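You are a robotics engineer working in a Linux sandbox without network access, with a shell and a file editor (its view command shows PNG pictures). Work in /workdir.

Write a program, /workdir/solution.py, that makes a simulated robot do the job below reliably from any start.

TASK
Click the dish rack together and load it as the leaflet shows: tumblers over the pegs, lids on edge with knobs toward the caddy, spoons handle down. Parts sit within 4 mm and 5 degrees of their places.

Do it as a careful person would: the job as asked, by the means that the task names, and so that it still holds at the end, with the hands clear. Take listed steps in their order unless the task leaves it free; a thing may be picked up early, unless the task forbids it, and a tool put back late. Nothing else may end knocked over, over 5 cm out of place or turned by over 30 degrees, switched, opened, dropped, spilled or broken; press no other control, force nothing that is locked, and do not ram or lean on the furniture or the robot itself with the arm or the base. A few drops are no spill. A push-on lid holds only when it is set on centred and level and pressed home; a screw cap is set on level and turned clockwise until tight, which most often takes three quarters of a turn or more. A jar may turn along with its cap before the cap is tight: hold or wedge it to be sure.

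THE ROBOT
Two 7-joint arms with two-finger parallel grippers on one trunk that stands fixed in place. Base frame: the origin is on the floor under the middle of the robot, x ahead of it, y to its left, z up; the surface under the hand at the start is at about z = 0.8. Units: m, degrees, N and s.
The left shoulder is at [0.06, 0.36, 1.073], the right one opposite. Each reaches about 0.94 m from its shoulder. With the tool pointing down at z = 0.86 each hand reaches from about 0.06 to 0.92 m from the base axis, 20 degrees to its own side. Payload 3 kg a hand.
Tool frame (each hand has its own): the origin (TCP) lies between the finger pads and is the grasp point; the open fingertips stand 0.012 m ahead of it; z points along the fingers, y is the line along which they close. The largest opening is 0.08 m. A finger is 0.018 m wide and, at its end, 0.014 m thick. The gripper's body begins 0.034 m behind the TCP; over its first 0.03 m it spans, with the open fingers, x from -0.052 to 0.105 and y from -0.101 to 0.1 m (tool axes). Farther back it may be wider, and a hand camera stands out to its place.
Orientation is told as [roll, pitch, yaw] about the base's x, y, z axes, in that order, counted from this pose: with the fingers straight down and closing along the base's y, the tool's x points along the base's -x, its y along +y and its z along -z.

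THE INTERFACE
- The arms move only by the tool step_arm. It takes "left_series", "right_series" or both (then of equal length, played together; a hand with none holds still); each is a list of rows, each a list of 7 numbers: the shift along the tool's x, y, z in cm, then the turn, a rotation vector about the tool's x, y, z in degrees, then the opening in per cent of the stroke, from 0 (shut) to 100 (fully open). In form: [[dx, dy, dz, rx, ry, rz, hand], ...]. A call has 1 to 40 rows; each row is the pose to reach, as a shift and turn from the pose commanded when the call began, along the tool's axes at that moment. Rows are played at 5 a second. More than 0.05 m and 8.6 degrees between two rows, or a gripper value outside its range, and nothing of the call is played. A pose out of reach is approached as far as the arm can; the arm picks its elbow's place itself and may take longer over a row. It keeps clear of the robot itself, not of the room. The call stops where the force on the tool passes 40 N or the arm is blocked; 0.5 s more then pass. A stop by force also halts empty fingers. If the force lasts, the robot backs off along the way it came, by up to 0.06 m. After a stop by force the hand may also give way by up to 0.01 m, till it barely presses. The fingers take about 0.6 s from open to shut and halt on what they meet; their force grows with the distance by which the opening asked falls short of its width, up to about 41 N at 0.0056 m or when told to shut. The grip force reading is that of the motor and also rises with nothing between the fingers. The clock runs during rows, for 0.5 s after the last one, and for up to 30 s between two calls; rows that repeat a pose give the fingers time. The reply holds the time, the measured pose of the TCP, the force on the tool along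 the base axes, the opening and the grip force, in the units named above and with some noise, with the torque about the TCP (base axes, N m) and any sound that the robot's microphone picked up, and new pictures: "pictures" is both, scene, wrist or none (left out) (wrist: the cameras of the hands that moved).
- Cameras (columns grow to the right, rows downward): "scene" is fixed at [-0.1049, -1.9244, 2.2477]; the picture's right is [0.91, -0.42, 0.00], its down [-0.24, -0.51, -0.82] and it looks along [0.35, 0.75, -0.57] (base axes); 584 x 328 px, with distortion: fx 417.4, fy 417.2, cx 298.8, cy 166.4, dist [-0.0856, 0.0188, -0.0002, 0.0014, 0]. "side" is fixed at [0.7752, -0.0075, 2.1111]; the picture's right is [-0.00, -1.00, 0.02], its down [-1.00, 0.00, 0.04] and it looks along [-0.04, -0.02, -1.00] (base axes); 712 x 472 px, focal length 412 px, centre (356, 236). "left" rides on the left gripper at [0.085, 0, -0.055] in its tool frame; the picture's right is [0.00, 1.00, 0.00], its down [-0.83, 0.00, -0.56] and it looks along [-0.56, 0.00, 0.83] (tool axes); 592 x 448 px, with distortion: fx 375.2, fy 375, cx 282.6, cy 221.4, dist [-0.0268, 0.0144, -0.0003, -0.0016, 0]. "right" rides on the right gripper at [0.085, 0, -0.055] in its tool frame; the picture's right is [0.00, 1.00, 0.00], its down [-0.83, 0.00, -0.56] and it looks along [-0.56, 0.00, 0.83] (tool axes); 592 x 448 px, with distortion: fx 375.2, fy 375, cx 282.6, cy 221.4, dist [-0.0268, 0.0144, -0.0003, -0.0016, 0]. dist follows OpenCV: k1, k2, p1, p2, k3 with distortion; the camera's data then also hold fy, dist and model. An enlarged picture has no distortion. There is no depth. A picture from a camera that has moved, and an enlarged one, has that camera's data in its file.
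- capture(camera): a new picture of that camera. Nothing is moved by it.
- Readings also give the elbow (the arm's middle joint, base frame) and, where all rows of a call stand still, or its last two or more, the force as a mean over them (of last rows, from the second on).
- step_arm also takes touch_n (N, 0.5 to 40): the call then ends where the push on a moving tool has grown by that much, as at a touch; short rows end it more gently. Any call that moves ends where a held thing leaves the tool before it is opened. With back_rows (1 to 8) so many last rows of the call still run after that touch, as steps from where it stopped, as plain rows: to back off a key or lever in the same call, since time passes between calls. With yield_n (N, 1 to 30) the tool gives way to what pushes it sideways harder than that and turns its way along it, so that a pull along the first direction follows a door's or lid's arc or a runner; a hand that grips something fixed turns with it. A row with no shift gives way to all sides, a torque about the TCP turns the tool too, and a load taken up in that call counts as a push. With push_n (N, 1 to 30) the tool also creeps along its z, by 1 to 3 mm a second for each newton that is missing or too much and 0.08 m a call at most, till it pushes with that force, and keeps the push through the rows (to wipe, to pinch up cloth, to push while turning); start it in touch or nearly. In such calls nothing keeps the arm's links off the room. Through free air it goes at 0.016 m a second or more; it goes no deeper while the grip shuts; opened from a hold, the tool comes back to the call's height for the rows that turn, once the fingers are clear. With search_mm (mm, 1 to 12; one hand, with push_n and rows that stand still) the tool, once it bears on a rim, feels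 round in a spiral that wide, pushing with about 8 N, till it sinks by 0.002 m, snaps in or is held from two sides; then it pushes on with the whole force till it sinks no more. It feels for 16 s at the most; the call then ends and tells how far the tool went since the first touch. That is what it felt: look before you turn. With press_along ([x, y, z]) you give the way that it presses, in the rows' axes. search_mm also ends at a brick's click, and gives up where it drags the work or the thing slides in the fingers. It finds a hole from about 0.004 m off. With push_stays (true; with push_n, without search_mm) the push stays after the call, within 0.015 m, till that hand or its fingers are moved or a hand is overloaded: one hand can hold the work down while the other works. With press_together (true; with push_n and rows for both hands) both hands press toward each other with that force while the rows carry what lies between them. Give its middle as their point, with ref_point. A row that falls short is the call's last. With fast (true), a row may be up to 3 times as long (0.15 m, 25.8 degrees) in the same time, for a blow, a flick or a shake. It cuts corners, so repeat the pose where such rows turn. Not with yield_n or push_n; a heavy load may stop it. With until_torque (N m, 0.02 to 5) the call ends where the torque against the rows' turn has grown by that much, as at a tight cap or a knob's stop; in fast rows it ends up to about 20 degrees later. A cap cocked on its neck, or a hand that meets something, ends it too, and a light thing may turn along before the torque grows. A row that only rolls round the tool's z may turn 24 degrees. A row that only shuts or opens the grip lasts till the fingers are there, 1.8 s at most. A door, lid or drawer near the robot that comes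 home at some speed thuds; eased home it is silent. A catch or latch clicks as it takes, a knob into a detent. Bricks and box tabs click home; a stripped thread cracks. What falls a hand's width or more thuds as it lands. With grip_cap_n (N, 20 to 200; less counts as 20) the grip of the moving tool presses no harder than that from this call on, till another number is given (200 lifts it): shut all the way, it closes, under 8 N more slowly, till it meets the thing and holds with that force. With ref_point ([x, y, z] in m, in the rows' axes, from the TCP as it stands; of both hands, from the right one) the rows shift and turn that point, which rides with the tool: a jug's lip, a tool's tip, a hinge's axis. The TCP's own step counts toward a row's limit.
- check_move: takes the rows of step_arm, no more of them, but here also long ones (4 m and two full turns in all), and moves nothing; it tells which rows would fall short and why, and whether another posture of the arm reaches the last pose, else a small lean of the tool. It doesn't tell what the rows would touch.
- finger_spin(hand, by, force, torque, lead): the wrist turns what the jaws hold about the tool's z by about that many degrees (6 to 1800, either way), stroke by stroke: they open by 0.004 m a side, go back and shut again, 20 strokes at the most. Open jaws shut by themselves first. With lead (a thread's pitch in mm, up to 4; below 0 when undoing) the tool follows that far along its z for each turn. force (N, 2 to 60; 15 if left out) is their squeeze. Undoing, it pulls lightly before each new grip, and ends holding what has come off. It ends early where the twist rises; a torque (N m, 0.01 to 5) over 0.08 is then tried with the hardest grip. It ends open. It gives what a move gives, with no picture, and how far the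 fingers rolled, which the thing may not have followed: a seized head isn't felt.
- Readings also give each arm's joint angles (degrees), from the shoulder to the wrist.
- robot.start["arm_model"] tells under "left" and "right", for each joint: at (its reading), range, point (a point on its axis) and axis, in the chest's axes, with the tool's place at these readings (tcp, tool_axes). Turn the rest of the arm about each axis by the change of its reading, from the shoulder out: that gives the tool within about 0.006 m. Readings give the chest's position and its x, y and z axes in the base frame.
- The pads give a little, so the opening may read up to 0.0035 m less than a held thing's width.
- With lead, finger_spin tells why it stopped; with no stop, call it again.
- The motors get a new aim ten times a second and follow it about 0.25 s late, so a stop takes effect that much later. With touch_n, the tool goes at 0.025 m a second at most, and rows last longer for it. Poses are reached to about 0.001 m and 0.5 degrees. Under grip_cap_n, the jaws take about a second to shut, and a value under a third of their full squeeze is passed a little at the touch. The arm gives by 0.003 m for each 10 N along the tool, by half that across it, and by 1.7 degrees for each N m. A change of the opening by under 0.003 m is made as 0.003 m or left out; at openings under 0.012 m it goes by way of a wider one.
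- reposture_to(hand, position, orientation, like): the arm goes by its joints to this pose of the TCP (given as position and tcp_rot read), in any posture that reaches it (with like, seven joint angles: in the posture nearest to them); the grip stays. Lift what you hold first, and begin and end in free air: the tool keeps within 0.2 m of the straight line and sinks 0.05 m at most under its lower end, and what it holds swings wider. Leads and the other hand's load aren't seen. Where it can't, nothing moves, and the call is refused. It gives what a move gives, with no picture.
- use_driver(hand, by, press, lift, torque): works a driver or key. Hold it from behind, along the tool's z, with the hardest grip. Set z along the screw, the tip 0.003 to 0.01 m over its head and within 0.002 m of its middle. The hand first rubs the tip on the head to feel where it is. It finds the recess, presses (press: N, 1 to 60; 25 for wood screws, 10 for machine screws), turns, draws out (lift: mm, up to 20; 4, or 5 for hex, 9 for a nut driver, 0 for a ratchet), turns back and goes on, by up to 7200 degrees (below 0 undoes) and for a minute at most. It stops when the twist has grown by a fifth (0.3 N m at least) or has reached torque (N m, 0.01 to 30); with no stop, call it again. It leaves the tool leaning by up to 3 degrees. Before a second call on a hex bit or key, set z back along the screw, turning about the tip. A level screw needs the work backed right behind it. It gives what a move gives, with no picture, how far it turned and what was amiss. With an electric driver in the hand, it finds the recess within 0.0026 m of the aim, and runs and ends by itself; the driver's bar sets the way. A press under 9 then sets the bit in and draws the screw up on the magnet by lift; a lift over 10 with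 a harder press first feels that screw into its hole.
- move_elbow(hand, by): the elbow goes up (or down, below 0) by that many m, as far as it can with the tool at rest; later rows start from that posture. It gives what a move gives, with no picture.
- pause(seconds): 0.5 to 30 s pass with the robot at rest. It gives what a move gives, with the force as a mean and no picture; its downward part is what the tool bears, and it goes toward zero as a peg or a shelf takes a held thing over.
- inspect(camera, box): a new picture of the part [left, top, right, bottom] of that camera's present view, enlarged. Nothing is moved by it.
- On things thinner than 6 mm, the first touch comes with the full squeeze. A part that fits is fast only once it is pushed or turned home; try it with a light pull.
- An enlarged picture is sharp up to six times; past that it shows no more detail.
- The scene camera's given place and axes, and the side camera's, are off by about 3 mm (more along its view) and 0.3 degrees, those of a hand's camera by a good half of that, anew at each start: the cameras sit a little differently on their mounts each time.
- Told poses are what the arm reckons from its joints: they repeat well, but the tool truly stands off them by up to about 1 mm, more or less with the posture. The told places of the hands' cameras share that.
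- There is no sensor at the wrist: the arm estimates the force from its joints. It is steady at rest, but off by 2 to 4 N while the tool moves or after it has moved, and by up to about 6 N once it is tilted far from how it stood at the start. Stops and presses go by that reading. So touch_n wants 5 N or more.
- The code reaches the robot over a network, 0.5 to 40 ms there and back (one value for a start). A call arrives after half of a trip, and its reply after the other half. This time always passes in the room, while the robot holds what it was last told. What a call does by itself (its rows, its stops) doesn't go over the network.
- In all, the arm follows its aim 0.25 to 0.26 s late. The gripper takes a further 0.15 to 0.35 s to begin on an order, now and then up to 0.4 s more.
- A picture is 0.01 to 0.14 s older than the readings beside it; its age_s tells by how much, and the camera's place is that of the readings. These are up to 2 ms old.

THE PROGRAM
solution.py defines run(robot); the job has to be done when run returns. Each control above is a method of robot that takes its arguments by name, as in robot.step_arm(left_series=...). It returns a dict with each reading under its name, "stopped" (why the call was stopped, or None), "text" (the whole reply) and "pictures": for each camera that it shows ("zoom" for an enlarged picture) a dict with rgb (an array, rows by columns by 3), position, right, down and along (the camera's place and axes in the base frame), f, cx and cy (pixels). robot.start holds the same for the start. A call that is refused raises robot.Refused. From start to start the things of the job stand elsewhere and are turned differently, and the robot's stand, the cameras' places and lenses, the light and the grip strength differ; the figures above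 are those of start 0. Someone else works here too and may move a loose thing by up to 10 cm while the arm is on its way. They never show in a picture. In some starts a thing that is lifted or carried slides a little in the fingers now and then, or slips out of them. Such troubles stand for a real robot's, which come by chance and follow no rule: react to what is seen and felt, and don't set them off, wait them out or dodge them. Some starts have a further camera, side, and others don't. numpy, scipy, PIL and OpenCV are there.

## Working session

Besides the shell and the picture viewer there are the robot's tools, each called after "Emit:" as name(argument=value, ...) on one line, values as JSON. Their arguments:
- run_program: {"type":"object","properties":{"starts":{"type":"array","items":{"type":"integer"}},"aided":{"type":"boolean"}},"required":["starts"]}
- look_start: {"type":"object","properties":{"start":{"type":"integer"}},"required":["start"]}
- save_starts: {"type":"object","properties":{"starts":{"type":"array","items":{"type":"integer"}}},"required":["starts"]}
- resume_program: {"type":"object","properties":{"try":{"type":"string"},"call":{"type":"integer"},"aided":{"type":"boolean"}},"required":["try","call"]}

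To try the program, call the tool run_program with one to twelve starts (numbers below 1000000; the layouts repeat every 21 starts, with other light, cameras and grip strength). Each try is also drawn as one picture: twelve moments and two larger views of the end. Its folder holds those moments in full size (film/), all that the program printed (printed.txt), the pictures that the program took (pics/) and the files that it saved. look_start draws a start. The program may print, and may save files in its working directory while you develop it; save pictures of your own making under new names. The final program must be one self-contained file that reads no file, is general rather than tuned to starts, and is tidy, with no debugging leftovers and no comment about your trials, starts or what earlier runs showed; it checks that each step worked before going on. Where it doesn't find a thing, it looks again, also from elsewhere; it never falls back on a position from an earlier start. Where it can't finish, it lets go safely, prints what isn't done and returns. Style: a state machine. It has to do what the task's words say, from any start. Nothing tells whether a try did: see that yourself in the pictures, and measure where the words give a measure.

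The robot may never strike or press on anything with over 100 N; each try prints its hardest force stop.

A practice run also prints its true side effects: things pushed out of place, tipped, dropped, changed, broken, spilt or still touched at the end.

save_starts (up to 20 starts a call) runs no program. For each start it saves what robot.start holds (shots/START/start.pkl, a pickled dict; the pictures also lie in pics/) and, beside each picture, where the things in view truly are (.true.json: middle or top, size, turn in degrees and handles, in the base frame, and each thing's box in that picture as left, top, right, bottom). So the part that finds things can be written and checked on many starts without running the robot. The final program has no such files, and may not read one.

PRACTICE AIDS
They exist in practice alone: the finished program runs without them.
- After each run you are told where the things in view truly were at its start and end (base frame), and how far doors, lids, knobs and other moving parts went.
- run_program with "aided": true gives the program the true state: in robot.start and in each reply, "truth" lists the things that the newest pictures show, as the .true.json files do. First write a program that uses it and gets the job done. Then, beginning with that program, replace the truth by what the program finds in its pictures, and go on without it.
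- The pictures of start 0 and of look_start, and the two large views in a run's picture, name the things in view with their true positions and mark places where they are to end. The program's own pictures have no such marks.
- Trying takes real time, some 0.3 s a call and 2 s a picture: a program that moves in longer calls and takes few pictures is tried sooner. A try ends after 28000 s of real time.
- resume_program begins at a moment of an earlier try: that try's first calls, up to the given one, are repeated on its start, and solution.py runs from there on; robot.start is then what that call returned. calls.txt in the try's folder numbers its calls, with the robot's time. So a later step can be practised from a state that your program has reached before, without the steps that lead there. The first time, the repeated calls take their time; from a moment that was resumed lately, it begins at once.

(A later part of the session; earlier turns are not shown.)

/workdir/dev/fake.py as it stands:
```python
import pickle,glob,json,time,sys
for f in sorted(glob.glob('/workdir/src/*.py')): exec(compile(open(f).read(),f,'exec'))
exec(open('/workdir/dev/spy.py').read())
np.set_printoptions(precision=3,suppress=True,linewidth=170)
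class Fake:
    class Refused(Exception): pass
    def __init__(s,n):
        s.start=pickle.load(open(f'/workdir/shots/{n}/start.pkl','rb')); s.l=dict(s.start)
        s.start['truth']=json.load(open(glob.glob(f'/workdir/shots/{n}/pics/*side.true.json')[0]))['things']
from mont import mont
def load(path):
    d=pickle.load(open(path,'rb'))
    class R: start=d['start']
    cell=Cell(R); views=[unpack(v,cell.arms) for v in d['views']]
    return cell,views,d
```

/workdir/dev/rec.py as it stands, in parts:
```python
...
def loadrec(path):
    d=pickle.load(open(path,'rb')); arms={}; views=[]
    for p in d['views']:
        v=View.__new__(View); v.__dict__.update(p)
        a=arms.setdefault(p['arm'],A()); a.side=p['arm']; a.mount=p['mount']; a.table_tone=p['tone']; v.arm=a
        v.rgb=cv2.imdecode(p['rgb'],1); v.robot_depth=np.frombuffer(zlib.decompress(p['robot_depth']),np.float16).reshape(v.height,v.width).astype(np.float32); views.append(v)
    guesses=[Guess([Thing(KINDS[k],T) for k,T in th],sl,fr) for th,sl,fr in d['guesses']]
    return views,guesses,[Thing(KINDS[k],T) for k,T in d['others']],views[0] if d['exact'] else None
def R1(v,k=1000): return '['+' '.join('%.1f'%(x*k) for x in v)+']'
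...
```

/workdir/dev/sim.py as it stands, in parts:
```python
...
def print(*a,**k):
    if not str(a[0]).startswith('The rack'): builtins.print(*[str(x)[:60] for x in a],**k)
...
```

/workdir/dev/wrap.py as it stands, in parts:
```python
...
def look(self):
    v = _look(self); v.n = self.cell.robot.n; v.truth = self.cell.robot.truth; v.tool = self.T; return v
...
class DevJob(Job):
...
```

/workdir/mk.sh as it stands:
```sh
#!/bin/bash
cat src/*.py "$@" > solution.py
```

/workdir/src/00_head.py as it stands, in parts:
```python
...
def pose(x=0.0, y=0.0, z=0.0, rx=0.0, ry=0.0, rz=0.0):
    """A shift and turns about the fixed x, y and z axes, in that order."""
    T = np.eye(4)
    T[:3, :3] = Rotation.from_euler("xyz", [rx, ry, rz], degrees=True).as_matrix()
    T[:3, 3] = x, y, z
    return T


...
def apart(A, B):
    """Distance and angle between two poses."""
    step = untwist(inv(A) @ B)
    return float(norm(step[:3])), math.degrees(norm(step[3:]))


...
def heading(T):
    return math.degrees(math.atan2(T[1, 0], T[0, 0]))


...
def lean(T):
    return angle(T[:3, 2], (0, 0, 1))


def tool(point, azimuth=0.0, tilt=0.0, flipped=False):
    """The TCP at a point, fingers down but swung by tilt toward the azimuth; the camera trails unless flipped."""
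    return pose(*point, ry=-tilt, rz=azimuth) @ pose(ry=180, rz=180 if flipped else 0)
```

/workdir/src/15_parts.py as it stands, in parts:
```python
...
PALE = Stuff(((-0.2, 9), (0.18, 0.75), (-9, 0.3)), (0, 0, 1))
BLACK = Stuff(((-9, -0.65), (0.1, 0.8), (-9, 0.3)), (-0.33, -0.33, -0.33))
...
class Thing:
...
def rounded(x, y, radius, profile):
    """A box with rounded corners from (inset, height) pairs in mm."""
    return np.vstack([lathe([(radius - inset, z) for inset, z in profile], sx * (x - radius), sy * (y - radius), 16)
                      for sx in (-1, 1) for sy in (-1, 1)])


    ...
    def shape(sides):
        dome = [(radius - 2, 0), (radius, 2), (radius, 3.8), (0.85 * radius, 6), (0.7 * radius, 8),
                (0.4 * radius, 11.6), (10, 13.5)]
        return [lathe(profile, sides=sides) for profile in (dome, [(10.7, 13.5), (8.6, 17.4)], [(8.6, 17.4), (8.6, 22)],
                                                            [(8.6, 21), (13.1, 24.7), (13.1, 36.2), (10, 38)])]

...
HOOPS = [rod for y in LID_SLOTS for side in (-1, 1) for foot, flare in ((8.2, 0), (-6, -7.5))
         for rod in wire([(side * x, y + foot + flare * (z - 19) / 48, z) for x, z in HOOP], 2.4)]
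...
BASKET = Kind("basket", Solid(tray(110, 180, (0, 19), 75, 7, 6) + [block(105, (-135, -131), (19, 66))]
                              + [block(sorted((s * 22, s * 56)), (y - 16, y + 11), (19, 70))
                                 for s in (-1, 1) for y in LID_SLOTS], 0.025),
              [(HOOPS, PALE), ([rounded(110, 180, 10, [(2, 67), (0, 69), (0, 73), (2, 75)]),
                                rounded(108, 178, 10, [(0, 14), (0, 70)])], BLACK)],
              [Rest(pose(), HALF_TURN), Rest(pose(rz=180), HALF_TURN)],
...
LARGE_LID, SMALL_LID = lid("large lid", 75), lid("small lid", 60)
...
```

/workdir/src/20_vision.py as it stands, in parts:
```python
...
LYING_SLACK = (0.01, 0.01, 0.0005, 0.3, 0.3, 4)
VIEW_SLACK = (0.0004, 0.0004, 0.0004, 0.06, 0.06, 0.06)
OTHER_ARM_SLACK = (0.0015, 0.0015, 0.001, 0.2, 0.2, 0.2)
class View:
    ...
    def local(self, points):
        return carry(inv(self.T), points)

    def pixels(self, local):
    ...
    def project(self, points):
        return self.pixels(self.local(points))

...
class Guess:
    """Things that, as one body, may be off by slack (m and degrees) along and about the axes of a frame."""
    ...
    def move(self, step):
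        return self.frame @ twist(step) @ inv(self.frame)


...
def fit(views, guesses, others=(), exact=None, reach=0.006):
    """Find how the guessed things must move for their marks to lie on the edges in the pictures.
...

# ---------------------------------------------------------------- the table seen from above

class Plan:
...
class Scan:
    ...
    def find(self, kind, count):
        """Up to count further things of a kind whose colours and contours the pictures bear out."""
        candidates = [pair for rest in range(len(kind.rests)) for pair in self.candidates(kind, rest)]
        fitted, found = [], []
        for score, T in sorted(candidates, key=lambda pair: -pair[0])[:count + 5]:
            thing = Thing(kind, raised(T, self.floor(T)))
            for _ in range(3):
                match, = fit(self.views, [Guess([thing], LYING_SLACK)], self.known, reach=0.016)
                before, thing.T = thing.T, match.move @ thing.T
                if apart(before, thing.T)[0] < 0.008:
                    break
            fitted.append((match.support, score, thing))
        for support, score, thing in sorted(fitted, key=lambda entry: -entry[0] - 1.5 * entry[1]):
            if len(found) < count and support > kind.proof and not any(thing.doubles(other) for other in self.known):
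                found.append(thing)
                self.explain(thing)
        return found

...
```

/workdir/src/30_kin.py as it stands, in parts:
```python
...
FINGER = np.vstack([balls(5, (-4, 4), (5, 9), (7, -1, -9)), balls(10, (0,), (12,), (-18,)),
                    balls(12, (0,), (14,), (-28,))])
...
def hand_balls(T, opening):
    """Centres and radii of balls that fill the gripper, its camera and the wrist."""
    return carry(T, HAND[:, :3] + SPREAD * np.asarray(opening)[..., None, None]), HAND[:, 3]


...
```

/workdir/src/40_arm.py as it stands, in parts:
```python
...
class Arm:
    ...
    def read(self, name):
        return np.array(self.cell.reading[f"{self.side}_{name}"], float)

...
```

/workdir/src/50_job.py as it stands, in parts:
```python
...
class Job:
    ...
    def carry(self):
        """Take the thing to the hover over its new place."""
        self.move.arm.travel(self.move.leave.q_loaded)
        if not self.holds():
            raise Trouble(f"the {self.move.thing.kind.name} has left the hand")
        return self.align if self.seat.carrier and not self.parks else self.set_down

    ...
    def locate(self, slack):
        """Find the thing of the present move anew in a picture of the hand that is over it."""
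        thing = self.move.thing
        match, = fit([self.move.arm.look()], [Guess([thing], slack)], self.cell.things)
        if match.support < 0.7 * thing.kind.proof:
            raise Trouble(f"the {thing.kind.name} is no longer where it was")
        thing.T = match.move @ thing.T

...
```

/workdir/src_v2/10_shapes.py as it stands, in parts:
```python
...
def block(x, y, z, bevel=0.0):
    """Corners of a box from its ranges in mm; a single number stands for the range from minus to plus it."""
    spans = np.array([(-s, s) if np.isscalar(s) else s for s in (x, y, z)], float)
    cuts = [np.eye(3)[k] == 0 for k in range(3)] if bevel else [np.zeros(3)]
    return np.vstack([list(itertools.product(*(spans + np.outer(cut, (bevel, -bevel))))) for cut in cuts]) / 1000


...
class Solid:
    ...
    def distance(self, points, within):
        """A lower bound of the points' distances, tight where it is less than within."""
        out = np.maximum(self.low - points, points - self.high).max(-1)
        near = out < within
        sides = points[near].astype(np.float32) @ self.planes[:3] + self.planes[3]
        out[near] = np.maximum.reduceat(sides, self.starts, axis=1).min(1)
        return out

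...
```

View /workdir/v/a.png

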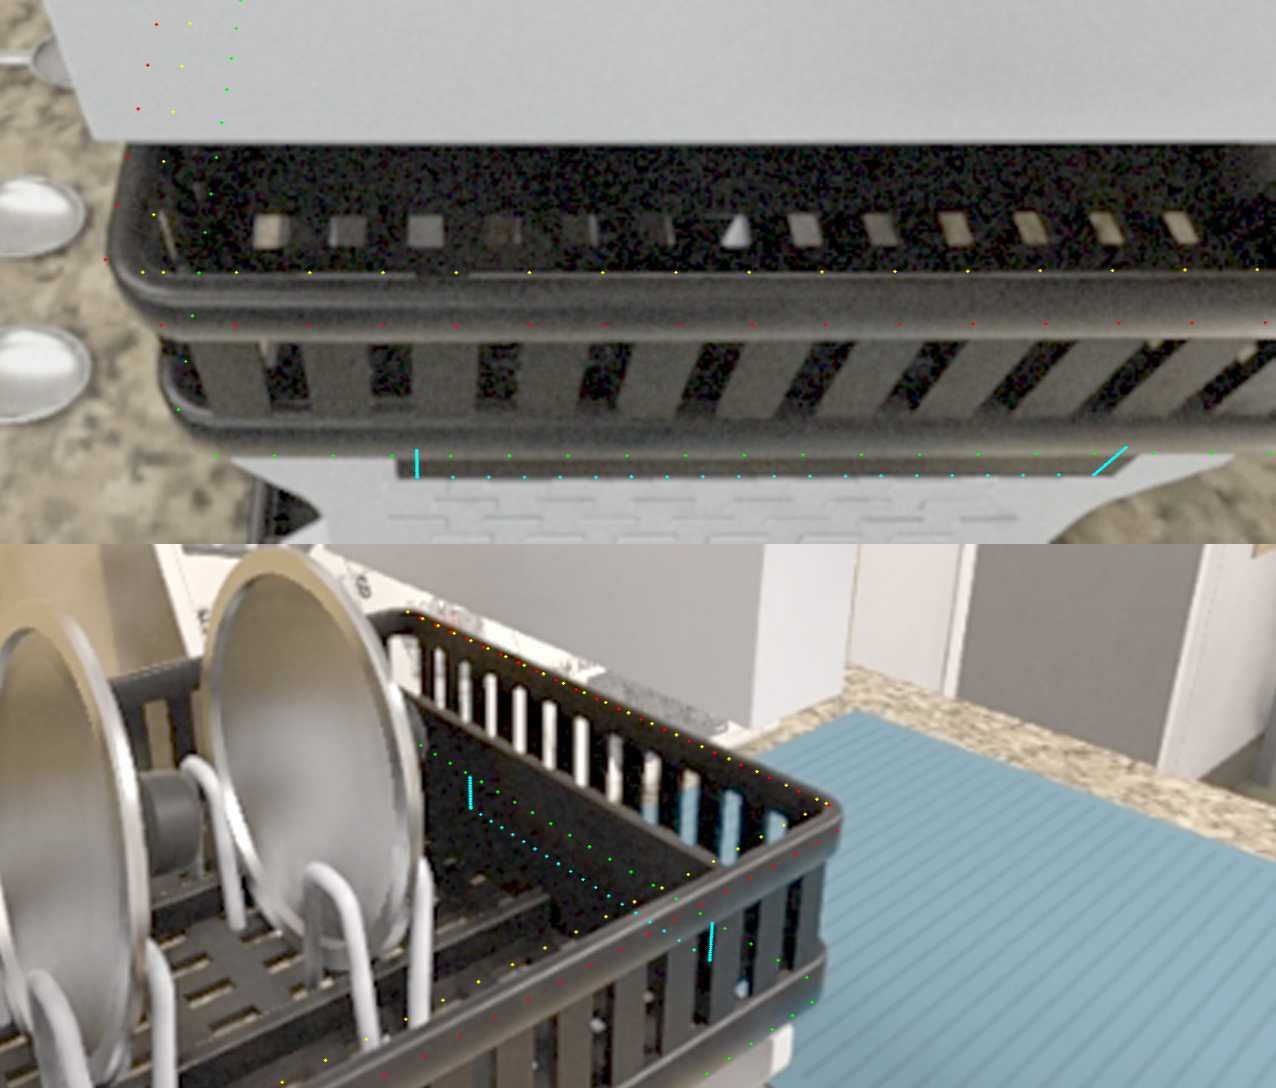

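```bash
cd /workdir && grep -B7 "held thing left" runs/025_start0/log.txt | grep -v fit@ | cut -c1-170; echo; grep -B7 "held thing left" runs/026_start6/log.txt | grep -v fit@| cut -c1-170; echo; grep -B5 "held thing left" runs/026_start1/log.txt | grep -v fit@| cut -c1-170; for s in 2 4 10 14; do grep -c "held thing left" runs/026_start$s/log.txt; done; grep -h "TROUBLE" runs/025_start0/log.txt
```

```text
  #84 t=125.0 r step p=[0.5141, 0.1751, 0.9734] r=[0.4, -0.2, 84.6] F=[-1.8, 2.8, 0.2] w=0.0343
  #86 t=127.0 r step p=[0.5132, 0.1758, 0.9382] r=[0.4, -0.2, 84.6] F=[-2.0, 2.1, -0.2] w=0.0343
STATE grasp end panel 2
  #87 t=128.1 r step p=[0.5132, 0.1758, 0.9381] r=[0.6, 0.3, 84.6] F=[-1.8, 1.7, -0.2] w=0.0099
  #88 t=128.8 r step p=[0.5131, 0.1757, 0.9474] r=[0.6, 0.3, 84.6] F=[-2.0, 1.5, -2.1] w=0.0099
  #89 t=129.7 r step p=[0.5137, 0.1753, 0.9914] r=[0.6, 0.2, 84.6] F=[-0.7, 0.7, -1.8] w=0.0 stopped in row 2 (right hand): the held thing left the tool; the commanded po
--
  #368 t=496.7 r step p=[0.8497, -0.5891, 0.8355] r=[-0.2, -29.9, -30.0] F=[-0.3, 0.7, 0.1] w=0.0458
STATE grasp lid 2
  #369 t=497.9 r step p=[0.8497, -0.5891, 0.8353] r=[-0.2, -29.9, -30.0] F=[-0.4, 0.7, 0.3] w=0.0257
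  #370 t=498.8 r step p=[0.8494, -0.5889, 0.8448] r=[-0.2, -29.8, -30.0] F=[-0.5, 1.1, -2.0] w=0.0257
  #371 t=499.9 r step p=[0.85, -0.5887, 0.9062] r=[-0.2, -29.8, -30.0] F=[0.2, 1.9, -1.7] w=0.0257
STATE carry lid 2
  #372 t=502.3 r repo p=[0.8672, -0.5825, 1.2757] r=[45.8, 4.2, -92.2] F=[-0.9, 1.0, -0.9] w=0.0 heard: thud stopped (right hand): the held thing left the tool; the comma
TROUBLE the right arm was stopped: stopped (right hand): the held thing left the tool; the commanded pose is now the measured one

STATE set_down base
  #43 t=98.8 r step p=[0.6635, -0.1019, 0.8519] r=[2.5, 22.3, -89.5] F=[1.3, 0.4, 0.0] w=0.0
  #44 t=99.2 r step p=[0.6637, -0.1018, 0.851] r=[2.2, 22.3, -89.5] F=[1.3, -0.1, 0.4] w=0.0 stopped in row 1 (right hand): the held thing left the tool; the commanded po
--
  #477 t=689.6 r step p=[0.6562, -0.6923, 0.8363] r=[0.2, -30.0, -74.7] F=[0.8, 0.4, 2.6] w=0.046
STATE grasp lid 3
  #478 t=691.2 r step p=[0.6561, -0.6924, 0.8365] r=[-0.1, -29.7, -74.6] F=[0.5, 1.2, 2.2] w=0.0255
  #479 t=692.0 r step p=[0.6556, -0.6927, 0.8455] r=[-0.2, -29.6, -74.6] F=[0.1, 0.1, -0.1] w=0.0255
  #480 t=693.1 r step p=[0.6562, -0.6927, 0.907] r=[-0.2, -29.6, -74.6] F=[0.8, 0.6, -0.7] w=0.0252
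STATE carry lid 3
  #481 t=695.9 r repo p=[0.6602, -0.544, 0.9865] r=[-1.4, 28.7, -105.2] F=[-0.3, 0.6, -0.1] w=0.0 heard: thud stopped (right hand): the held thing left the tool; the comm
TROUBLE the right arm was stopped: stopped (right hand): the held thing left the tool; the commanded pose is now the measured one

  #150 t=212.3 r step p=[0.4704, -0.4184, 0.8711] r=[-0.2, 24.2, 15.1] F=[1.6, 1.0, 2.1] w=0.074
STATE grasp tumbler 2
  #151 t=214.2 r step p=[0.4706, -0.4185, 0.8712] r=[-0.3, 24.2, 15.0] F=[1.7, 1.1, 2.0] w=0.0456
  #152 t=214.9 r step p=[0.4702, -0.4187, 0.881] r=[-0.2, 24.2, 15.1] F=[1.8, 1.0, 0.5] w=0.0456
  #153 t=216.1 r step p=[0.4705, -0.4184, 0.9513] r=[0.2, 24.1, 15.3] F=[2.9, 0.9, -1.3] w=0.0356 stopped in row 3 (right hand): the held thing left the tool; the command
1
0
0
0
TROUBLE the panel didn't come up
TROUBLE the right arm was stopped: stopped (right hand): the held thing left the tool; the commanded pose is now the measured one
TROUBLE the spoon is no longer where it was
```

```bash
cd /workdir && awk '/STATE grasp base/,/STATE choose base/' runs/026_start6/log.txt | cut -c1-170 | head -30; grep -A2 "STATE survey" runs/026_start6/log.txt | grep -v "^STATE\|#" | head; grep -h "^mat\|^base" runs/026_start6/log.txt | tr ' ' '\n' | grep -c .; grep -h "small lid\[" runs/026_start6/log.txt | grep -o "small lid\[[^]]*\]" | head -20
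```

```text
STATE grasp base
  #35 t=71.6 r step p=[0.8483, -0.015, 0.8329] r=[0.2, 29.9, -161.4] F=[-0.1, -0.5, 0.8] w=0.0047
  #36 t=72.5 r step p=[0.8486, -0.0154, 0.8424] r=[-0.5, 30.0, -161.8] F=[0.4, -0.5, -5.3] w=0.0047
  #37 t=73.4 r step p=[0.8482, -0.015, 0.8809] r=[0.0, 30.0, -161.5] F=[-0.7, 0.3, -4.6] w=0.0047
STATE carry base
  #38 t=89.0 r repo p=[0.8486, -0.0158, 1.0568] r=[-0.1, 30.1, -161.6] F=[-0.4, -1.1, -4.6] w=0.0047
  #39 t=92.4 r repo p=[0.7741, -0.0491, 1.0583] r=[-12.0, -12.3, 87.8] F=[-0.6, 0.3, -5.4] w=0.0049
  #40 t=94.3 r repo p=[0.7372, -0.0661, 1.1012] r=[11.0, -12.3, 27.7] F=[0.8, 1.3, -4.3] w=0.0049
  #41 t=97.5 r repo p=[0.6619, -0.0998, 0.8825] r=[-0.4, 29.9, -90.1] F=[-1.0, 0.2, -4.8] w=0.0049
STATE set_down base
    fit@42 set_down base [-1.7 -0.3 5.6] [1.7 8.0 0.3] s=0.77 n=294
    fit@42 set_down base [-2.0 -0.4 7.0] [1.1 9.9 -0.1] s=0.75 n=302
    fit@42 set_down base [-1.8 -0.3 5.6] [1.7 3.1 0.2] s=0.77 n=294
    fit@42 set_down base [-2.2 -0.4 7.2] [1.0 14.7 -0.2] s=0.73 n=304
    fit@42 set_down base [-1.8 -0.3 5.6] [1.7 -1.9 0.2] s=0.76 n=299
  #43 t=98.8 r step p=[0.6635, -0.1019, 0.8519] r=[2.5, 22.3, -89.5] F=[1.3, 0.4, 0.0] w=0.0
  #44 t=99.2 r step p=[0.6637, -0.1018, 0.851] r=[2.2, 22.3, -89.5] F=[1.3, -0.1, 0.4] w=0.0 stopped in row 1 (right hand): the held thing left the tool; the commanded po
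STATE release base
  #45 t=100.3 r step p=[0.6637, -0.1018, 0.851] r=[2.2, 22.3, -89.5] F=[1.3, -0.1, 0.4] w=0.0239
  #46 t=101.6 r step p=[0.6635, -0.1024, 0.9508] r=[2.2, 22.3, -89.6] F=[1.3, 1.2, -1.4] w=0.0239
  #47 t=103.1 r step p=[0.663, -0.102, 0.9512] r=[2.2, 22.3, -89.5] F=[0.0, 1.3, -0.9] w=0.0796
STATE check base
    fit@48 check base [0.3 2.4 -0.1] [-0.1 0.0 -0.1] s=0.97 n=561
#28 base r0/4 [770.3 -97.6] -0
STATE choose base
--
--
--
--
--
440
small lid[675.5 -499.1 823.0]
small lid[655.3 -692.4 823.0]
small lid[655.4 -692.5 823.1]
small lid[675.6 -499.3 823.1]
small lid[655.5 -692.6 822.9]
small lid[640.2 -582.9 823.0]
small lid[640.1 -582.9 822.9]
small lid[640.2 -583.0 822.8]
```

```bash
cd /workdir && grep -h "small lid\[" runs/026_start6/log.txt | head -2 | grep -o "panel[a-z ]*\[[^]]*\][-0-9]*"; sed -n '/STATE approach end panel 1/,/STATE survey/p' runs/026_start6/log.txt | head -12 | cut -c1-170; grep -h "small lid\[" runs/026_start1/log.txt | head -4 | while read l; do echo "$l" | grep -o "\(tumbler\|small lid\)\[[^]]*\]" | tr '\n' ' '; echo; done; python - <<'E'
import json,glob
for s in (1,14,6):
    t=json.load(open(glob.glob(f'/workdir/shots/{s}/pics/*side.true.json')[0]))['things']
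    print(s,[(x['name'][:9],x['centre'],x['tilt']) for x in t if 'lid' in x['name'] or 'panel' in x['name']])
E
```

```text
panel[505.1 134.2 876.6]59
panel[564.8 98.0 876.7]59
panel holder[535.0 116.1 810.5]59
panel[504.7 134.2 876.8]59
panel[589.9 155.9 876.9]59
panel holder[535.0 116.1 810.5]59
STATE approach end panel 1
  #49 t=106.2 r repo p=[0.3207, -0.5793, 1.2485] r=[-0.1, -10.0, -40.0] F=[0.8, 0.2, -0.8] w=0.0796
  #50 t=108.9 l repo p=[0.565, 0.0982, 1.0376] r=[0.2, 15.1, -120.7] F=[-0.2, 1.2, -1.1] w=0.0801
    fit@51 approach panel [-0.5 -0.1 -0.0] [-0.1 -0.1 0.2] s=0.33 n=455
TROUBLE the panel is no longer where it was
STATE recover end panel 1
  #52 t=109.7 l step p=[0.5649, 0.0982, 1.0375] r=[0.3, 15.1, -120.6] F=[-0.2, 0.3, -0.3] w=0.0801
  #53 t=112.3 l repo p=[0.3716, 0.4989, 1.2486] r=[-0.1, -9.9, 24.1] F=[-1.0, -0.9, -0.2] w=0.0801
STATE survey end panel 1
STATE approach end panel 1
  #90 t=184.6 r repo p=[0.3211, -0.5794, 1.2487] r=[0.1, -10.0, -40.2] F=[0.4, 1.2, 0.8] w=0.0796
  #91 t=187.5 l repo p=[0.5884, 0.1568, 1.0381] r=[1.9, 15.1, -120.8] F=[0.1, 1.1, -0.5] w=0.0801
small lid[687.7 -606.2 823.0] small lid[692.9 -324.8 820.0] tumbler[565.0 -419.9 844.1] tumbler[563.9 -524.5 844.0] tumbler[562.7 -629.5 843.9] tumbler[469.0 -523.2 843.9] tumbler[470.5 -418.7 844.1] tumbler[467.7 -628.3 844.0] 
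tumbler[815.5 26.7 854.7] small lid[687.4 -606.3 822.9] small lid[693.1 -324.5 819.8] tumbler[562.4 -629.5 844.2] tumbler[470.7 -418.6 844.0] tumbler[468.6 -523.5 844.2] tumbler[563.7 -524.8 843.9] tumbler[467.4 -628.3 844.1] 
tumbler[815.5 26.7 854.7] small lid[687.5 -606.5 822.7] small lid[693.0 -324.9 820.1] tumbler[468.4 -523.7 843.8] tumbler[532.0 -455.3 843.9] tumbler[562.3 -630.0 843.8] tumbler[563.6 -524.8 843.9] tumbler[467.3 -628.8 843.8] 
tumbler[817.0 29.9 854.7] tumbler[810.4 -70.0 854.6] tumbler[801.4 -169.3 854.6] tumbler[721.4 36.1 854.3] tumbler[713.7 -62.6 854.3] tumbler[706.2 -162.8 854.9] small lid[687.9 -606.2 823.0] small lid[693.0 -324.7 819.9] 
1 [('large was', [0.859, -0.438, 0.823], 0), ('large was', [0.857, -0.623, 0.823], 0), ('small was', [0.692, -0.324, 0.822], 3), ('small was', [0.687, -0.606, 0.823], 0)]
14 [('large was', [0.85, -0.49, 0.823], 0), ('large was', [0.856, -0.706, 0.823], 0), ('small was', [0.689, -0.489, 0.823], 0), ('small was', [0.693, -0.753, 0.823], 4)]
6 [('large was', [0.846, -0.497, 0.823], 0), ('large was', [0.856, -0.678, 0.823], 0), ('small was', [0.676, -0.499, 0.823], 0), ('small was', [0.656, -0.693, 0.823], 0)]
```

```bash
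cd /workdir && cp -r src src_v3 && python - <<'E'
import re
def sub(path, a, b, n=1):
    s=open(path).read(); assert s.count(a)>=1, (path,a); open(path,'w').write(s.replace(a,b) if n==0 else s.replace(a,b,n))
P='src/15_parts.py'
sub(P,'''[(HOOPS, PALE), ([rounded(110, 180, 10, [(2, 67), (0, 69), (0, 73), (2, 75)]),
                                rounded(108, 178, 10, [(0, 14), (0, 70)])], BLACK)],''',
'''[(HOOPS, PALE), ([rounded(109.7, 179.7, 10, [(2, z), (0, z + 2), (0, z + 6), (2, z + 8)]) for z in (14, 67)]
                               + [rounded(108, 178, 10, [(0, 16), (0, 70)]), block(67, (162, 177), (0, 14)),
                                  block(67, (-177, -162), (0, 14))], BLACK)],''')
V='src/20_vision.py'
sub(V,'''VIEW_SLACK =''','''ASLANT_SLACK = (0.004, 0.004, 0.003, 3, 3, 3)
VIEW_SLACK =''')
sub(V,'''# ---------------------------------------------------------------- the table seen from above
''','''def settle(views, thing, others, slack, reach=0.006):
    """Fit a thing that stands level or, if that is borne out clearly better, lies aslant as on the mat's edge."""
    match, = fit(views, [Guess([thing], slack)], others, reach=reach)
    if match.support < 0.8:
        aslant, = fit(views, [Guess([thing], ASLANT_SLACK)], others, reach=reach)
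        match = aslant if aslant.support > match.support + 0.1 else match
    return match


# ---------------------------------------------------------------- the table seen from above
''')
sub(V,'''                if apart(before, thing.T)[0] < 0.008:
                    break
''','''                if apart(before, thing.T)[0] < 0.008:
                    break
            if 0.3 < match.support < 0.8:
                match = settle(self.views, thing, self.known, LYING_SLACK)
                thing.T = match.move @ thing.T
''')
J='src/50_job.py'
sub(J,'''        match, = fit([self.move.arm.look()], [Guess([thing], slack)], self.cell.things)
''','''        match = settle([self.move.arm.look()], thing, self.cell.things, slack)
''')
E
cat > /tmp/a.py <<'E'
exec(open('/workdir/dev/rec.py').read())
for p in ['runs/026_start1/rec/0444_approach_lid.pkl','runs/026_start1/rec/0446_approach_lid.pkl','runs/026_start14/rec/0372_approach_lid.pkl','runs/026_start14/rec/0374_approach_lid.pkl','runs/026_start10/rec/0383_approach_lid.pkl']:
    views,gs,others,exact=loadrec(p)
    th=gs[0].things[0]; m=settle(views,th,others,gs[0].slack)
    print(R1(th.middle),R1(carry(m.move,th.middle)),'%.2f %.1f'%(m.support,lean(m.move@th.T)),[ (x['centre'],x.get('tilt')) for x in views[0].truth if 'small washed' in x['name']])
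for p in sorted(glob.glob('runs/026_start4/rec/04*align*')+glob.glob('runs/025_start0/rec/05*align_caddy*')):
    views,gs,others,exact=loadrec(p)
    th=gs[1].things[0] if len(gs)>1 else None
    if th is None or th.kind is not BASKET: continue
    m=fit(views,gs,others,exact)[1]
    print(p[-22:],R1(carry(m.move,th.middle)),'%.1f %.2f'%(heading(m.move@th.T),m.support),[(x['centre'],x['yaw'],x['tilt']) for x in views[0].truth if 'basket' in x['name']])
E
python /tmp/a.py
```

```text
[693.0 -324.9 820.1] [692.7 -323.5 821.8] 0.82 2.9 [([0.692, -0.324, 0.822], 3), ([0.687, -0.606, 0.823], 0)]
[692.7 -325.4 820.6] [692.7 -322.9 822.5] 0.64 4.0 [([0.692, -0.324, 0.822], 3), ([0.687, -0.606, 0.823], 0)]
[695.2 -754.8 819.3] [693.2 -751.5 821.2] 0.91 3.5 [([0.77, -0.135, 1.02], 100), ([0.693, -0.753, 0.823], 4)]
[694.1 -753.0 819.2] [693.4 -752.3 821.9] 0.70 4.1 [([0.77, -0.135, 1.02], 100), ([0.693, -0.753, 0.823], 4)]
[761.4 -68.3 1021.2] [761.4 -67.6 1020.4] 0.41 98.1 [([0.762, -0.067, 1.02], 100), ([0.672, -0.624, 0.823], 0)]
c/0514_align_caddy.pkl [763.2 -19.3 980.5] -4.1 0.66 [([0.763, -0.018, 0.979], 176.0, 0)]
c/0517_align_caddy.pkl [763.1 -18.9 979.5] -4.1 0.66 [([0.763, -0.018, 0.979], 176.0, 0)]
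rec/0401_align_lid.pkl [761.4 -112.6 979.1] 0.1 0.74 [([0.762, -0.112, 0.979], -180.0, 0)]
c/0443_align_caddy.pkl [761.0 -113.0 979.0] -0.0 0.72 [([0.762, -0.113, 0.979], -180.0, 0)]
c/0446_align_caddy.pkl [761.4 -112.4 979.1] 0.0 0.69 [([0.762, -0.113, 0.979], -180.0, 0)]
c/0451_align_caddy.pkl [761.2 -112.7 978.7] -0.0 0.70 [([0.762, -0.113, 0.979], -180.0, 0)]
c/0454_align_caddy.pkl [761.6 -112.6 978.9] -0.1 0.68 [([0.762, -0.113, 0.979], -180.0, 0)]
c/0459_align_caddy.pkl [761.0 -112.6 978.6] -0.0 0.70 [([0.762, -0.113, 0.979], -180.0, 0)]
c/0462_align_caddy.pkl [761.3 -112.3 978.7] -0.1 0.67 [([0.762, -0.113, 0.979], -180.0, 0)]
c/0467_align_caddy.pkl [761.6 -112.4 978.5] 0.0 0.69 [([0.762, -0.113, 0.979], -180.0, 0)]
c/0470_align_caddy.pkl [761.7 -112.5 978.7] 0.0 0.67 [([0.762, -0.113, 0.979], -180.0, 0)]
c/0475_align_caddy.pkl [761.0 -112.3 978.8] 0.0 0.70 [([0.762, -0.113, 0.979], -180.0, 0)]
c/0478_align_caddy.pkl [761.7 -112.4 979.0] -0.1 0.66 [([0.762, -0.113, 0.979], -180.0, 0)]
c/0483_align_caddy.pkl [760.7 -112.5 978.7] 0.0 0.70 [([0.762, -0.113, 0.979], -180.0, 0)]
c/0486_align_caddy.pkl [761.3 -112.6 979.0] -0.1 0.66 [([0.762, -0.113, 0.979], -180.0, 0)]
```

```bash
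cd /workdir && ls runs/026_start10/rec/state* | tr '\n' ' ' && cat > dev/e14.py <<'E'
RESUME='/workdir/runs/026_start10/rec/state0354.pkl'
def true_lids(job):
    r=job.cell.robot.capture(camera='left'); t=r['truth']; B=job.seat.carrier.thing.T
    return sorted([(np.round(carry(inv(B),x['centre'])*1000,0).tolist(),x['tilt']) for x in t if 'lid' in x['name'] and 1.0<x['centre'][2]<1.05],key=lambda e:-e[0][1])
def exp_run(s):
    seat=[x for x in s.seats if not x.thing][0]
    for n,(b,f,d) in enumerate([(4.5,0,0),(4.5,1,1),(2,1,1),(0,1,1),(0,0,2),(4.5,2,1),(-1,1,1),(2,0,2),(3,1,0),(3,1,3),(4.5,0.5,2),(2,2,1)]):
        seat.entries=[pose(y=-0.050-d/1000,z=f/1000,rx=-b)@pose(y=0.050)]; seat.attempts=0
        st=s.choose
        while st!=s.check: 
            if st==s.release: F=s.move.arm.read('force'); short=s.cell.reading['stopped']
            st=st()
        L=true_lids(s); print((b,f,d),F,bool(short),L)
        tilt=L[-1][1]-90
        c=carry(seat.carrier.thing.T,np.array([0,L[-1][0][1],L[-1][0][2]])/1000)
        T=seat.T@pose(rx=tilt); T[:3,3]+=c-carry(T,SMALL_LID.solid.middle); s.move.thing.T=T
        s.locate=lambda slack: None
        s.cell.things=[t for t in s.cell.things if t.kind is not SMALL_LID or t is s.move.thing]
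DevJob.run=exp_run
E
./mk.sh dev/wrap.py dev/e14.py
```

```text
runs/026_start10/rec/state0028.pkl runs/026_start10/rec/state0047.pkl runs/026_start10/rec/state0081.pkl runs/026_start10/rec/state0114.pkl runs/026_start10/rec/state0138.pkl runs/026_start10/rec/state0164.pkl runs/026_start10/rec/state0189.pkl runs/026_start10/rec/state0216.pkl runs/026_start10/rec/state0241.pkl runs/026_start10/rec/state0276.pkl runs/026_start10/rec/state0302.pkl runs/026_start10/rec/state0327.pkl runs/026_start10/rec/state0354.pkl runs/026_start10/rec/state0380.pkl runs/026_start10/rec/state0462.pkl runs/026_start10/rec/state0611.pkl runs/026_start10/rec/state0728.pkl runs/026_start10/rec/state0844.pkl runs/026_start10/rec/state0960.pkl 
```

Emit:
resume_program(try="026_start10", call=354, aided=true)

```text
start 10: the program ran to its end; ended at 777 s after 262 calls; force stops 0; side effects: none; picture: runs/027_start10/film.png
truly, at the start (base frame, m): rack base middle [0.833, -0.039, 0.829], turned -104.0 degrees; small tumbler middle [0.45, -0.44, 0.844], turned -90.0 degrees; small tumbler middle [0.451, -0.545, 0.844], turned -90.0 degrees; small tumbler middle [0.452, -0.65, 0.844], turned -90.0 degrees; small tumbler middle [0.545, -0.44, 0.844], turned -90.0 degrees; small tumbler middle [0.546, -0.545, 0.844], turned -90.0 degrees; small tumbler middle [0.547, -0.65, 0.844], turned -90.0 degrees; rack basket middle [0.845, 0.35, 0.837], turned -176.0 degrees; large washed lid middle [0.861, -0.334, 0.822], turned -86.0 degrees; large washed lid middle [0.842, -0.637, 0.823], turned -90.0 degrees; small washed lid middle [0.7, -0.361, 0.823], turned 1.0 degrees; small washed lid middle [0.672, -0.624, 0.823], turned -90.0 degrees; spoon caddy middle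 [0.543, 0.402, 0.842], turned 81.0 degrees; red-handled spoon middle [0.508, 0.029, 0.805], turned 94.0 degrees; red-handled spoon middle [0.523, -0.045, 0.805], turned 95.0 degrees; red-handled spoon middle [0.525, -0.11, 0.805], turned 85.0 degrees
truly, at the end (base frame, m): rack base middle [0.761, -0.05, 0.829], turned -180.0 degrees; small tumbler middle [0.809, -0.049, 0.854], turned 31.0 degrees; small tumbler middle [0.713, 0.049, 0.854], turned -134.0 degrees; small tumbler middle [0.714, -0.152, 0.854], turned 45.0 degrees; small tumbler middle [0.809, 0.051, 0.854], turned -164.0 degrees; small tumbler middle [0.81, -0.149, 0.854], turned 1.0 degrees; small tumbler middle [0.714, -0.051, 0.854], turned -74.0 degrees; rack basket middle [0.76, -0.051, 0.979], turned -180.0 degrees; large washed lid middle [0.759, 0.069, 1.036], turned -171.0 degrees; large washed lid middle [0.76, 0.002, 1.039], turned 178.0 degrees; small washed lid middle [0.76, -0.066, 1.023], turned -180.0 degrees; small washed lid middle [0.672, -0.624, 0.823], turned -90.0 degrees; spoon caddy middle [0.543, 0.402, 0.842], turned 81.0 degrees; red-handled spoon middle [0.508, 0.029, 0.805], turned 94.0 degrees; red-handled spoon middle [0.523, -0.045, 0.805], turned 95.0 degrees; red-handled spoon middle [0.525, -0.11, 0.805], turned 85.0 degrees
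(4.5, 0, 0) [-0.2 -1.3  2.2] False [([-0.0, 124.0, 98.0], 93), ([0.0, 54.0, 96.0], 93), ([1.0, -15.0, 79.0], 93)]
(4.5, 1, 1) [ 0.2 -1.5  2.2] False [([-0.0, 124.0, 97.0], 93), ([0.0, 53.0, 97.0], 93), ([1.0, -16.0, 78.0], 100)]
(2, 1, 1) [ 0.7 -0.6  4.8] False [([0.0, 123.0, 97.0], 94), ([1.0, 53.0, 97.0], 93), ([0.0, -15.0, 80.0], 91)]
(0, 1, 1) [-0.1 -1.6  7.1] False [([0.0, 123.0, 96.0], 94), ([1.0, 53.0, 96.0], 93), ([0.0, -15.0, 80.0], 91)]
(0, 0, 2) [-1.  -1.   4.1] False [([0.0, 123.0, 97.0], 94), ([1.0, 53.0, 97.0], 93), ([-0.0, -17.0, 78.0], 100)]
(4.5, 2, 1) [-0.1 -0.4  3.1] False [([0.0, 123.0, 97.0], 94), ([1.0, 53.0, 97.0], 93), ([0.0, -17.0, 77.0], 100)]
(-1, 1, 1) [1.4 1.7 3.8] False [([0.0, 123.0, 97.0], 94), ([1.0, 53.0, 97.0], 93), ([0.0, -16.0, 79.0], 93)]
(2, 0, 2) [-1.   0.5  3.5] False [([0.0, 123.0, 96.0], 95), ([1.0, 53.0, 96.0], 93), ([0.0, -17.0, 77.0], 100)]
(3, 1, 0) [-1.   0.1  4.1] False [([-0.0, 122.0, 97.0], 95), ([0.0, 53.0, 96.0], 94), ([1.0, -17.0, 77.0], 100)]
(3, 1, 3) [-0.2 -1.2  5.2] False [([-1.0, 120.0, 94.0], 100), ([0.0, 53.0, 96.0], 94), ([-0.0, -17.0, 77.0], 100)]
(4.5, 0.5, 2) [-0.9 -1.2  4.2] False [([-0.0, 120.0, 93.0], 100), ([0.0, 53.0, 96.0], 94), ([0.0, -17.0, 77.0], 100)]
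(2, 2, 1) [1.8 0.6 2.3] False [([-0.0, 120.0, 94.0], 100), ([0.0, 53.0, 97.0], 94), ([0.0, -15.0, 81.0], 91)]
calls 616 sim 776.7 real 362
```

```bash
cd /workdir && cat > /tmp/a.py <<'E'
exec(open('/workdir/dev/rec.py').read())
B=pose(0.76,-0.1,0.942)
def gap(solid,T,c,r): 
    d=solid.distance(carry(inv(T),c),0.06)-r; k=d.argmin(); return round(d[k]*1000,1),k
for kind in (SMALL_LID,LARGE_LID):
  for z in (0.0325,0.034):
    for tilt in (30,32,34,36,38,42):
        G=tool((0,0,z),0,tilt)
        c,r=hand_balls(G,0.046); c2,r2=hand_balls(G,0.026)
        out=[kind.name,z,tilt,'own',gap(kind.solid,np.eye(4),c,r),'table',round((c[:,2]-r).min()*1000,1)]
        if kind is SMALL_LID:
          for b in (0,2,4.5):
            T=B@pose(0,-0.064,0.0813,rx=90)@pose(y=-0.051,z=0.001,rx=-b)@pose(y=0.05)
            best=max((gap(BASKET.solid,B,*hand_balls(T@pose(rz=a)@G,0.046)),a) for a in range(0,360,15))
            out.append((b,best))
        print(*out)
print(len(FINGER))
E
python /tmp/a.py | sed 's/np.float64//g; s/np.int64//g'
```

```text
small lid 0.0325 30 own ((8.3), (6)) table 19.4 (0, (((-8.3), (65)), 270)) (2, (((-4.5), (65)), 270)) (4.5, (((-0.5), (64)), 270))
small lid 0.0325 32 own ((8.4), (6)) table 16.5 (0, (((-5.6), (65)), 270)) (2, (((-2.7), (64)), 270)) (4.5, (((-0.5), (64)), 270))
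small lid 0.0325 34 own ((8.4), (6)) table 12.6 (0, (((-4.5), (64)), 270)) (2, (((-2.7), (64)), 270)) (4.5, (((-0.4), (64)), 270))
small lid 0.0325 36 own ((8.4), (6)) table 8.6 (0, (((-4.5), (64)), 285)) (2, (((-2.7), (64)), 270)) (4.5, (((-0.0), (64)), 270))
small lid 0.0325 38 own ((8.5), (6)) table 4.7 (0, (((-4.5), (66)), 255)) (2, (((-1.9), (64)), 270)) (4.5, (((2.4), (64)), 270))
small lid 0.0325 42 own ((8.6), (6)) table -3.2 (0, (((-0.6), (64)), 270)) (2, (((2.8), (64)), 270)) (4.5, (((5.4), (6)), 270))
small lid 0.034 30 own ((9.7), (6)) table 20.9 (0, (((-8.3), (65)), 270)) (2, (((-4.4), (65)), 270)) (4.5, (((-2.0), (64)), 270))
small lid 0.034 32 own ((9.7), (6)) table 18.0 (0, (((-5.8), (64)), 270)) (2, (((-4.2), (66)), 255)) (4.5, (((-2.0), (64)), 270))
small lid 0.034 34 own ((9.8), (6)) table 14.1 (0, (((-6.0), (64)), 285)) (2, (((-4.2), (64)), 270)) (4.5, (((-1.9), (64)), 270))
small lid 0.034 36 own ((9.8), (6)) table 10.1 (0, (((-6.0), (64)), 285)) (2, (((-4.2), (64)), 270)) (4.5, (((0.1), (64)), 270))
small lid 0.034 38 own ((9.9), (6)) table 6.2 (0, (((-5.4), (64)), 270)) (2, (((-1.8), (64)), 270)) (4.5, (((2.5), (64)), 270))
small lid 0.034 42 own ((10.0), (6)) table -1.7 (0, (((-0.6), (64)), 270)) (2, (((2.9), (64)), 270)) (4.5, (((5.5), (6)), 270))
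large lid 0.0325 30 own ((7.6), (6)) table 19.4
large lid 0.0325 32 own ((7.6), (6)) table 16.5
large lid 0.0325 34 own ((7.6), (6)) table 12.6
large lid 0.0325 36 own ((7.6), (6)) table 8.6
large lid 0.0325 38 own ((7.7), (6)) table 4.7
large lid 0.0325 42 own ((7.8), (6)) table -3.2
large lid 0.034 30 own ((9.1), (6)) table 20.9
large lid 0.034 32 own ((9.1), (6)) table 18.0
large lid 0.034 34 own ((9.1), (6)) table 14.1
large lid 0.034 36 own ((9.1), (6)) table 10.1
large lid 0.034 38 own ((9.2), (6)) table 6.2
large lid 0.034 42 own ((9.3), (6)) table -1.7
14
```

```bash
cd /workdir && cat > /tmp/a.py <<'E'
exec(open('/workdir/dev/rec.py').read())
def draw(v,T,lines,gain=0.45,k=3):
    im=(255*(v.rgb/255.)**gain).astype(np.uint8); im=cv2.resize(im,None,fx=k,fy=k,interpolation=cv2.INTER_CUBIC)
    for L,col in lines:
        L=np.array(L,float)/1000
        P=np.vstack([np.linspace(a,b,20) for a,b in zip(L,L[1:])])
        for u,w in (v.project(carry(T,P))+0.5)*k-0.5: cv2.circle(im,(int(u*4),int(w*4)),4,col,-1,cv2.LINE_AA,2)
    return np.ascontiguousarray(im[::-1,::-1,::-1])
T=pose(0.7613,-0.1126,0.9414,rz=0.05)
lines=[([(-100,-133,z),(100,-133,z)],c) for z,c in ((66,(255,0,0)),(60,(0,255,0)),(54,(0,255,255)))]
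views,gs,others,exact=loadrec(glob.glob('runs/026_start4/rec/0443_*')[0])
a=draw(views[1],T,lines)[600:1044,600:1400]
views,gs,others,exact=loadrec(glob.glob('runs/026_start4/rec/0401_*')[0])
b=draw(views[1],T,lines)
v=views[1]
k=3
cs,rs=hand_balls(views[0].tool,0.026)
for c,r in list(zip(cs,rs))[-14:-8]:
    l=v.local(c); u,w=(v.pixels(l)+0.5)*k-0.5; cv2.circle(b,(int(b.shape[1]-1-u),int(b.shape[0]-1-w)),int(r*v.focal[0]/l[2]*k),(0,255,255),1)
cv2.imwrite('v/a.png',np.vstack([a,b[250:1050,700:1500]]))
E
python /tmp/a.py
```

```text
(no output)
```

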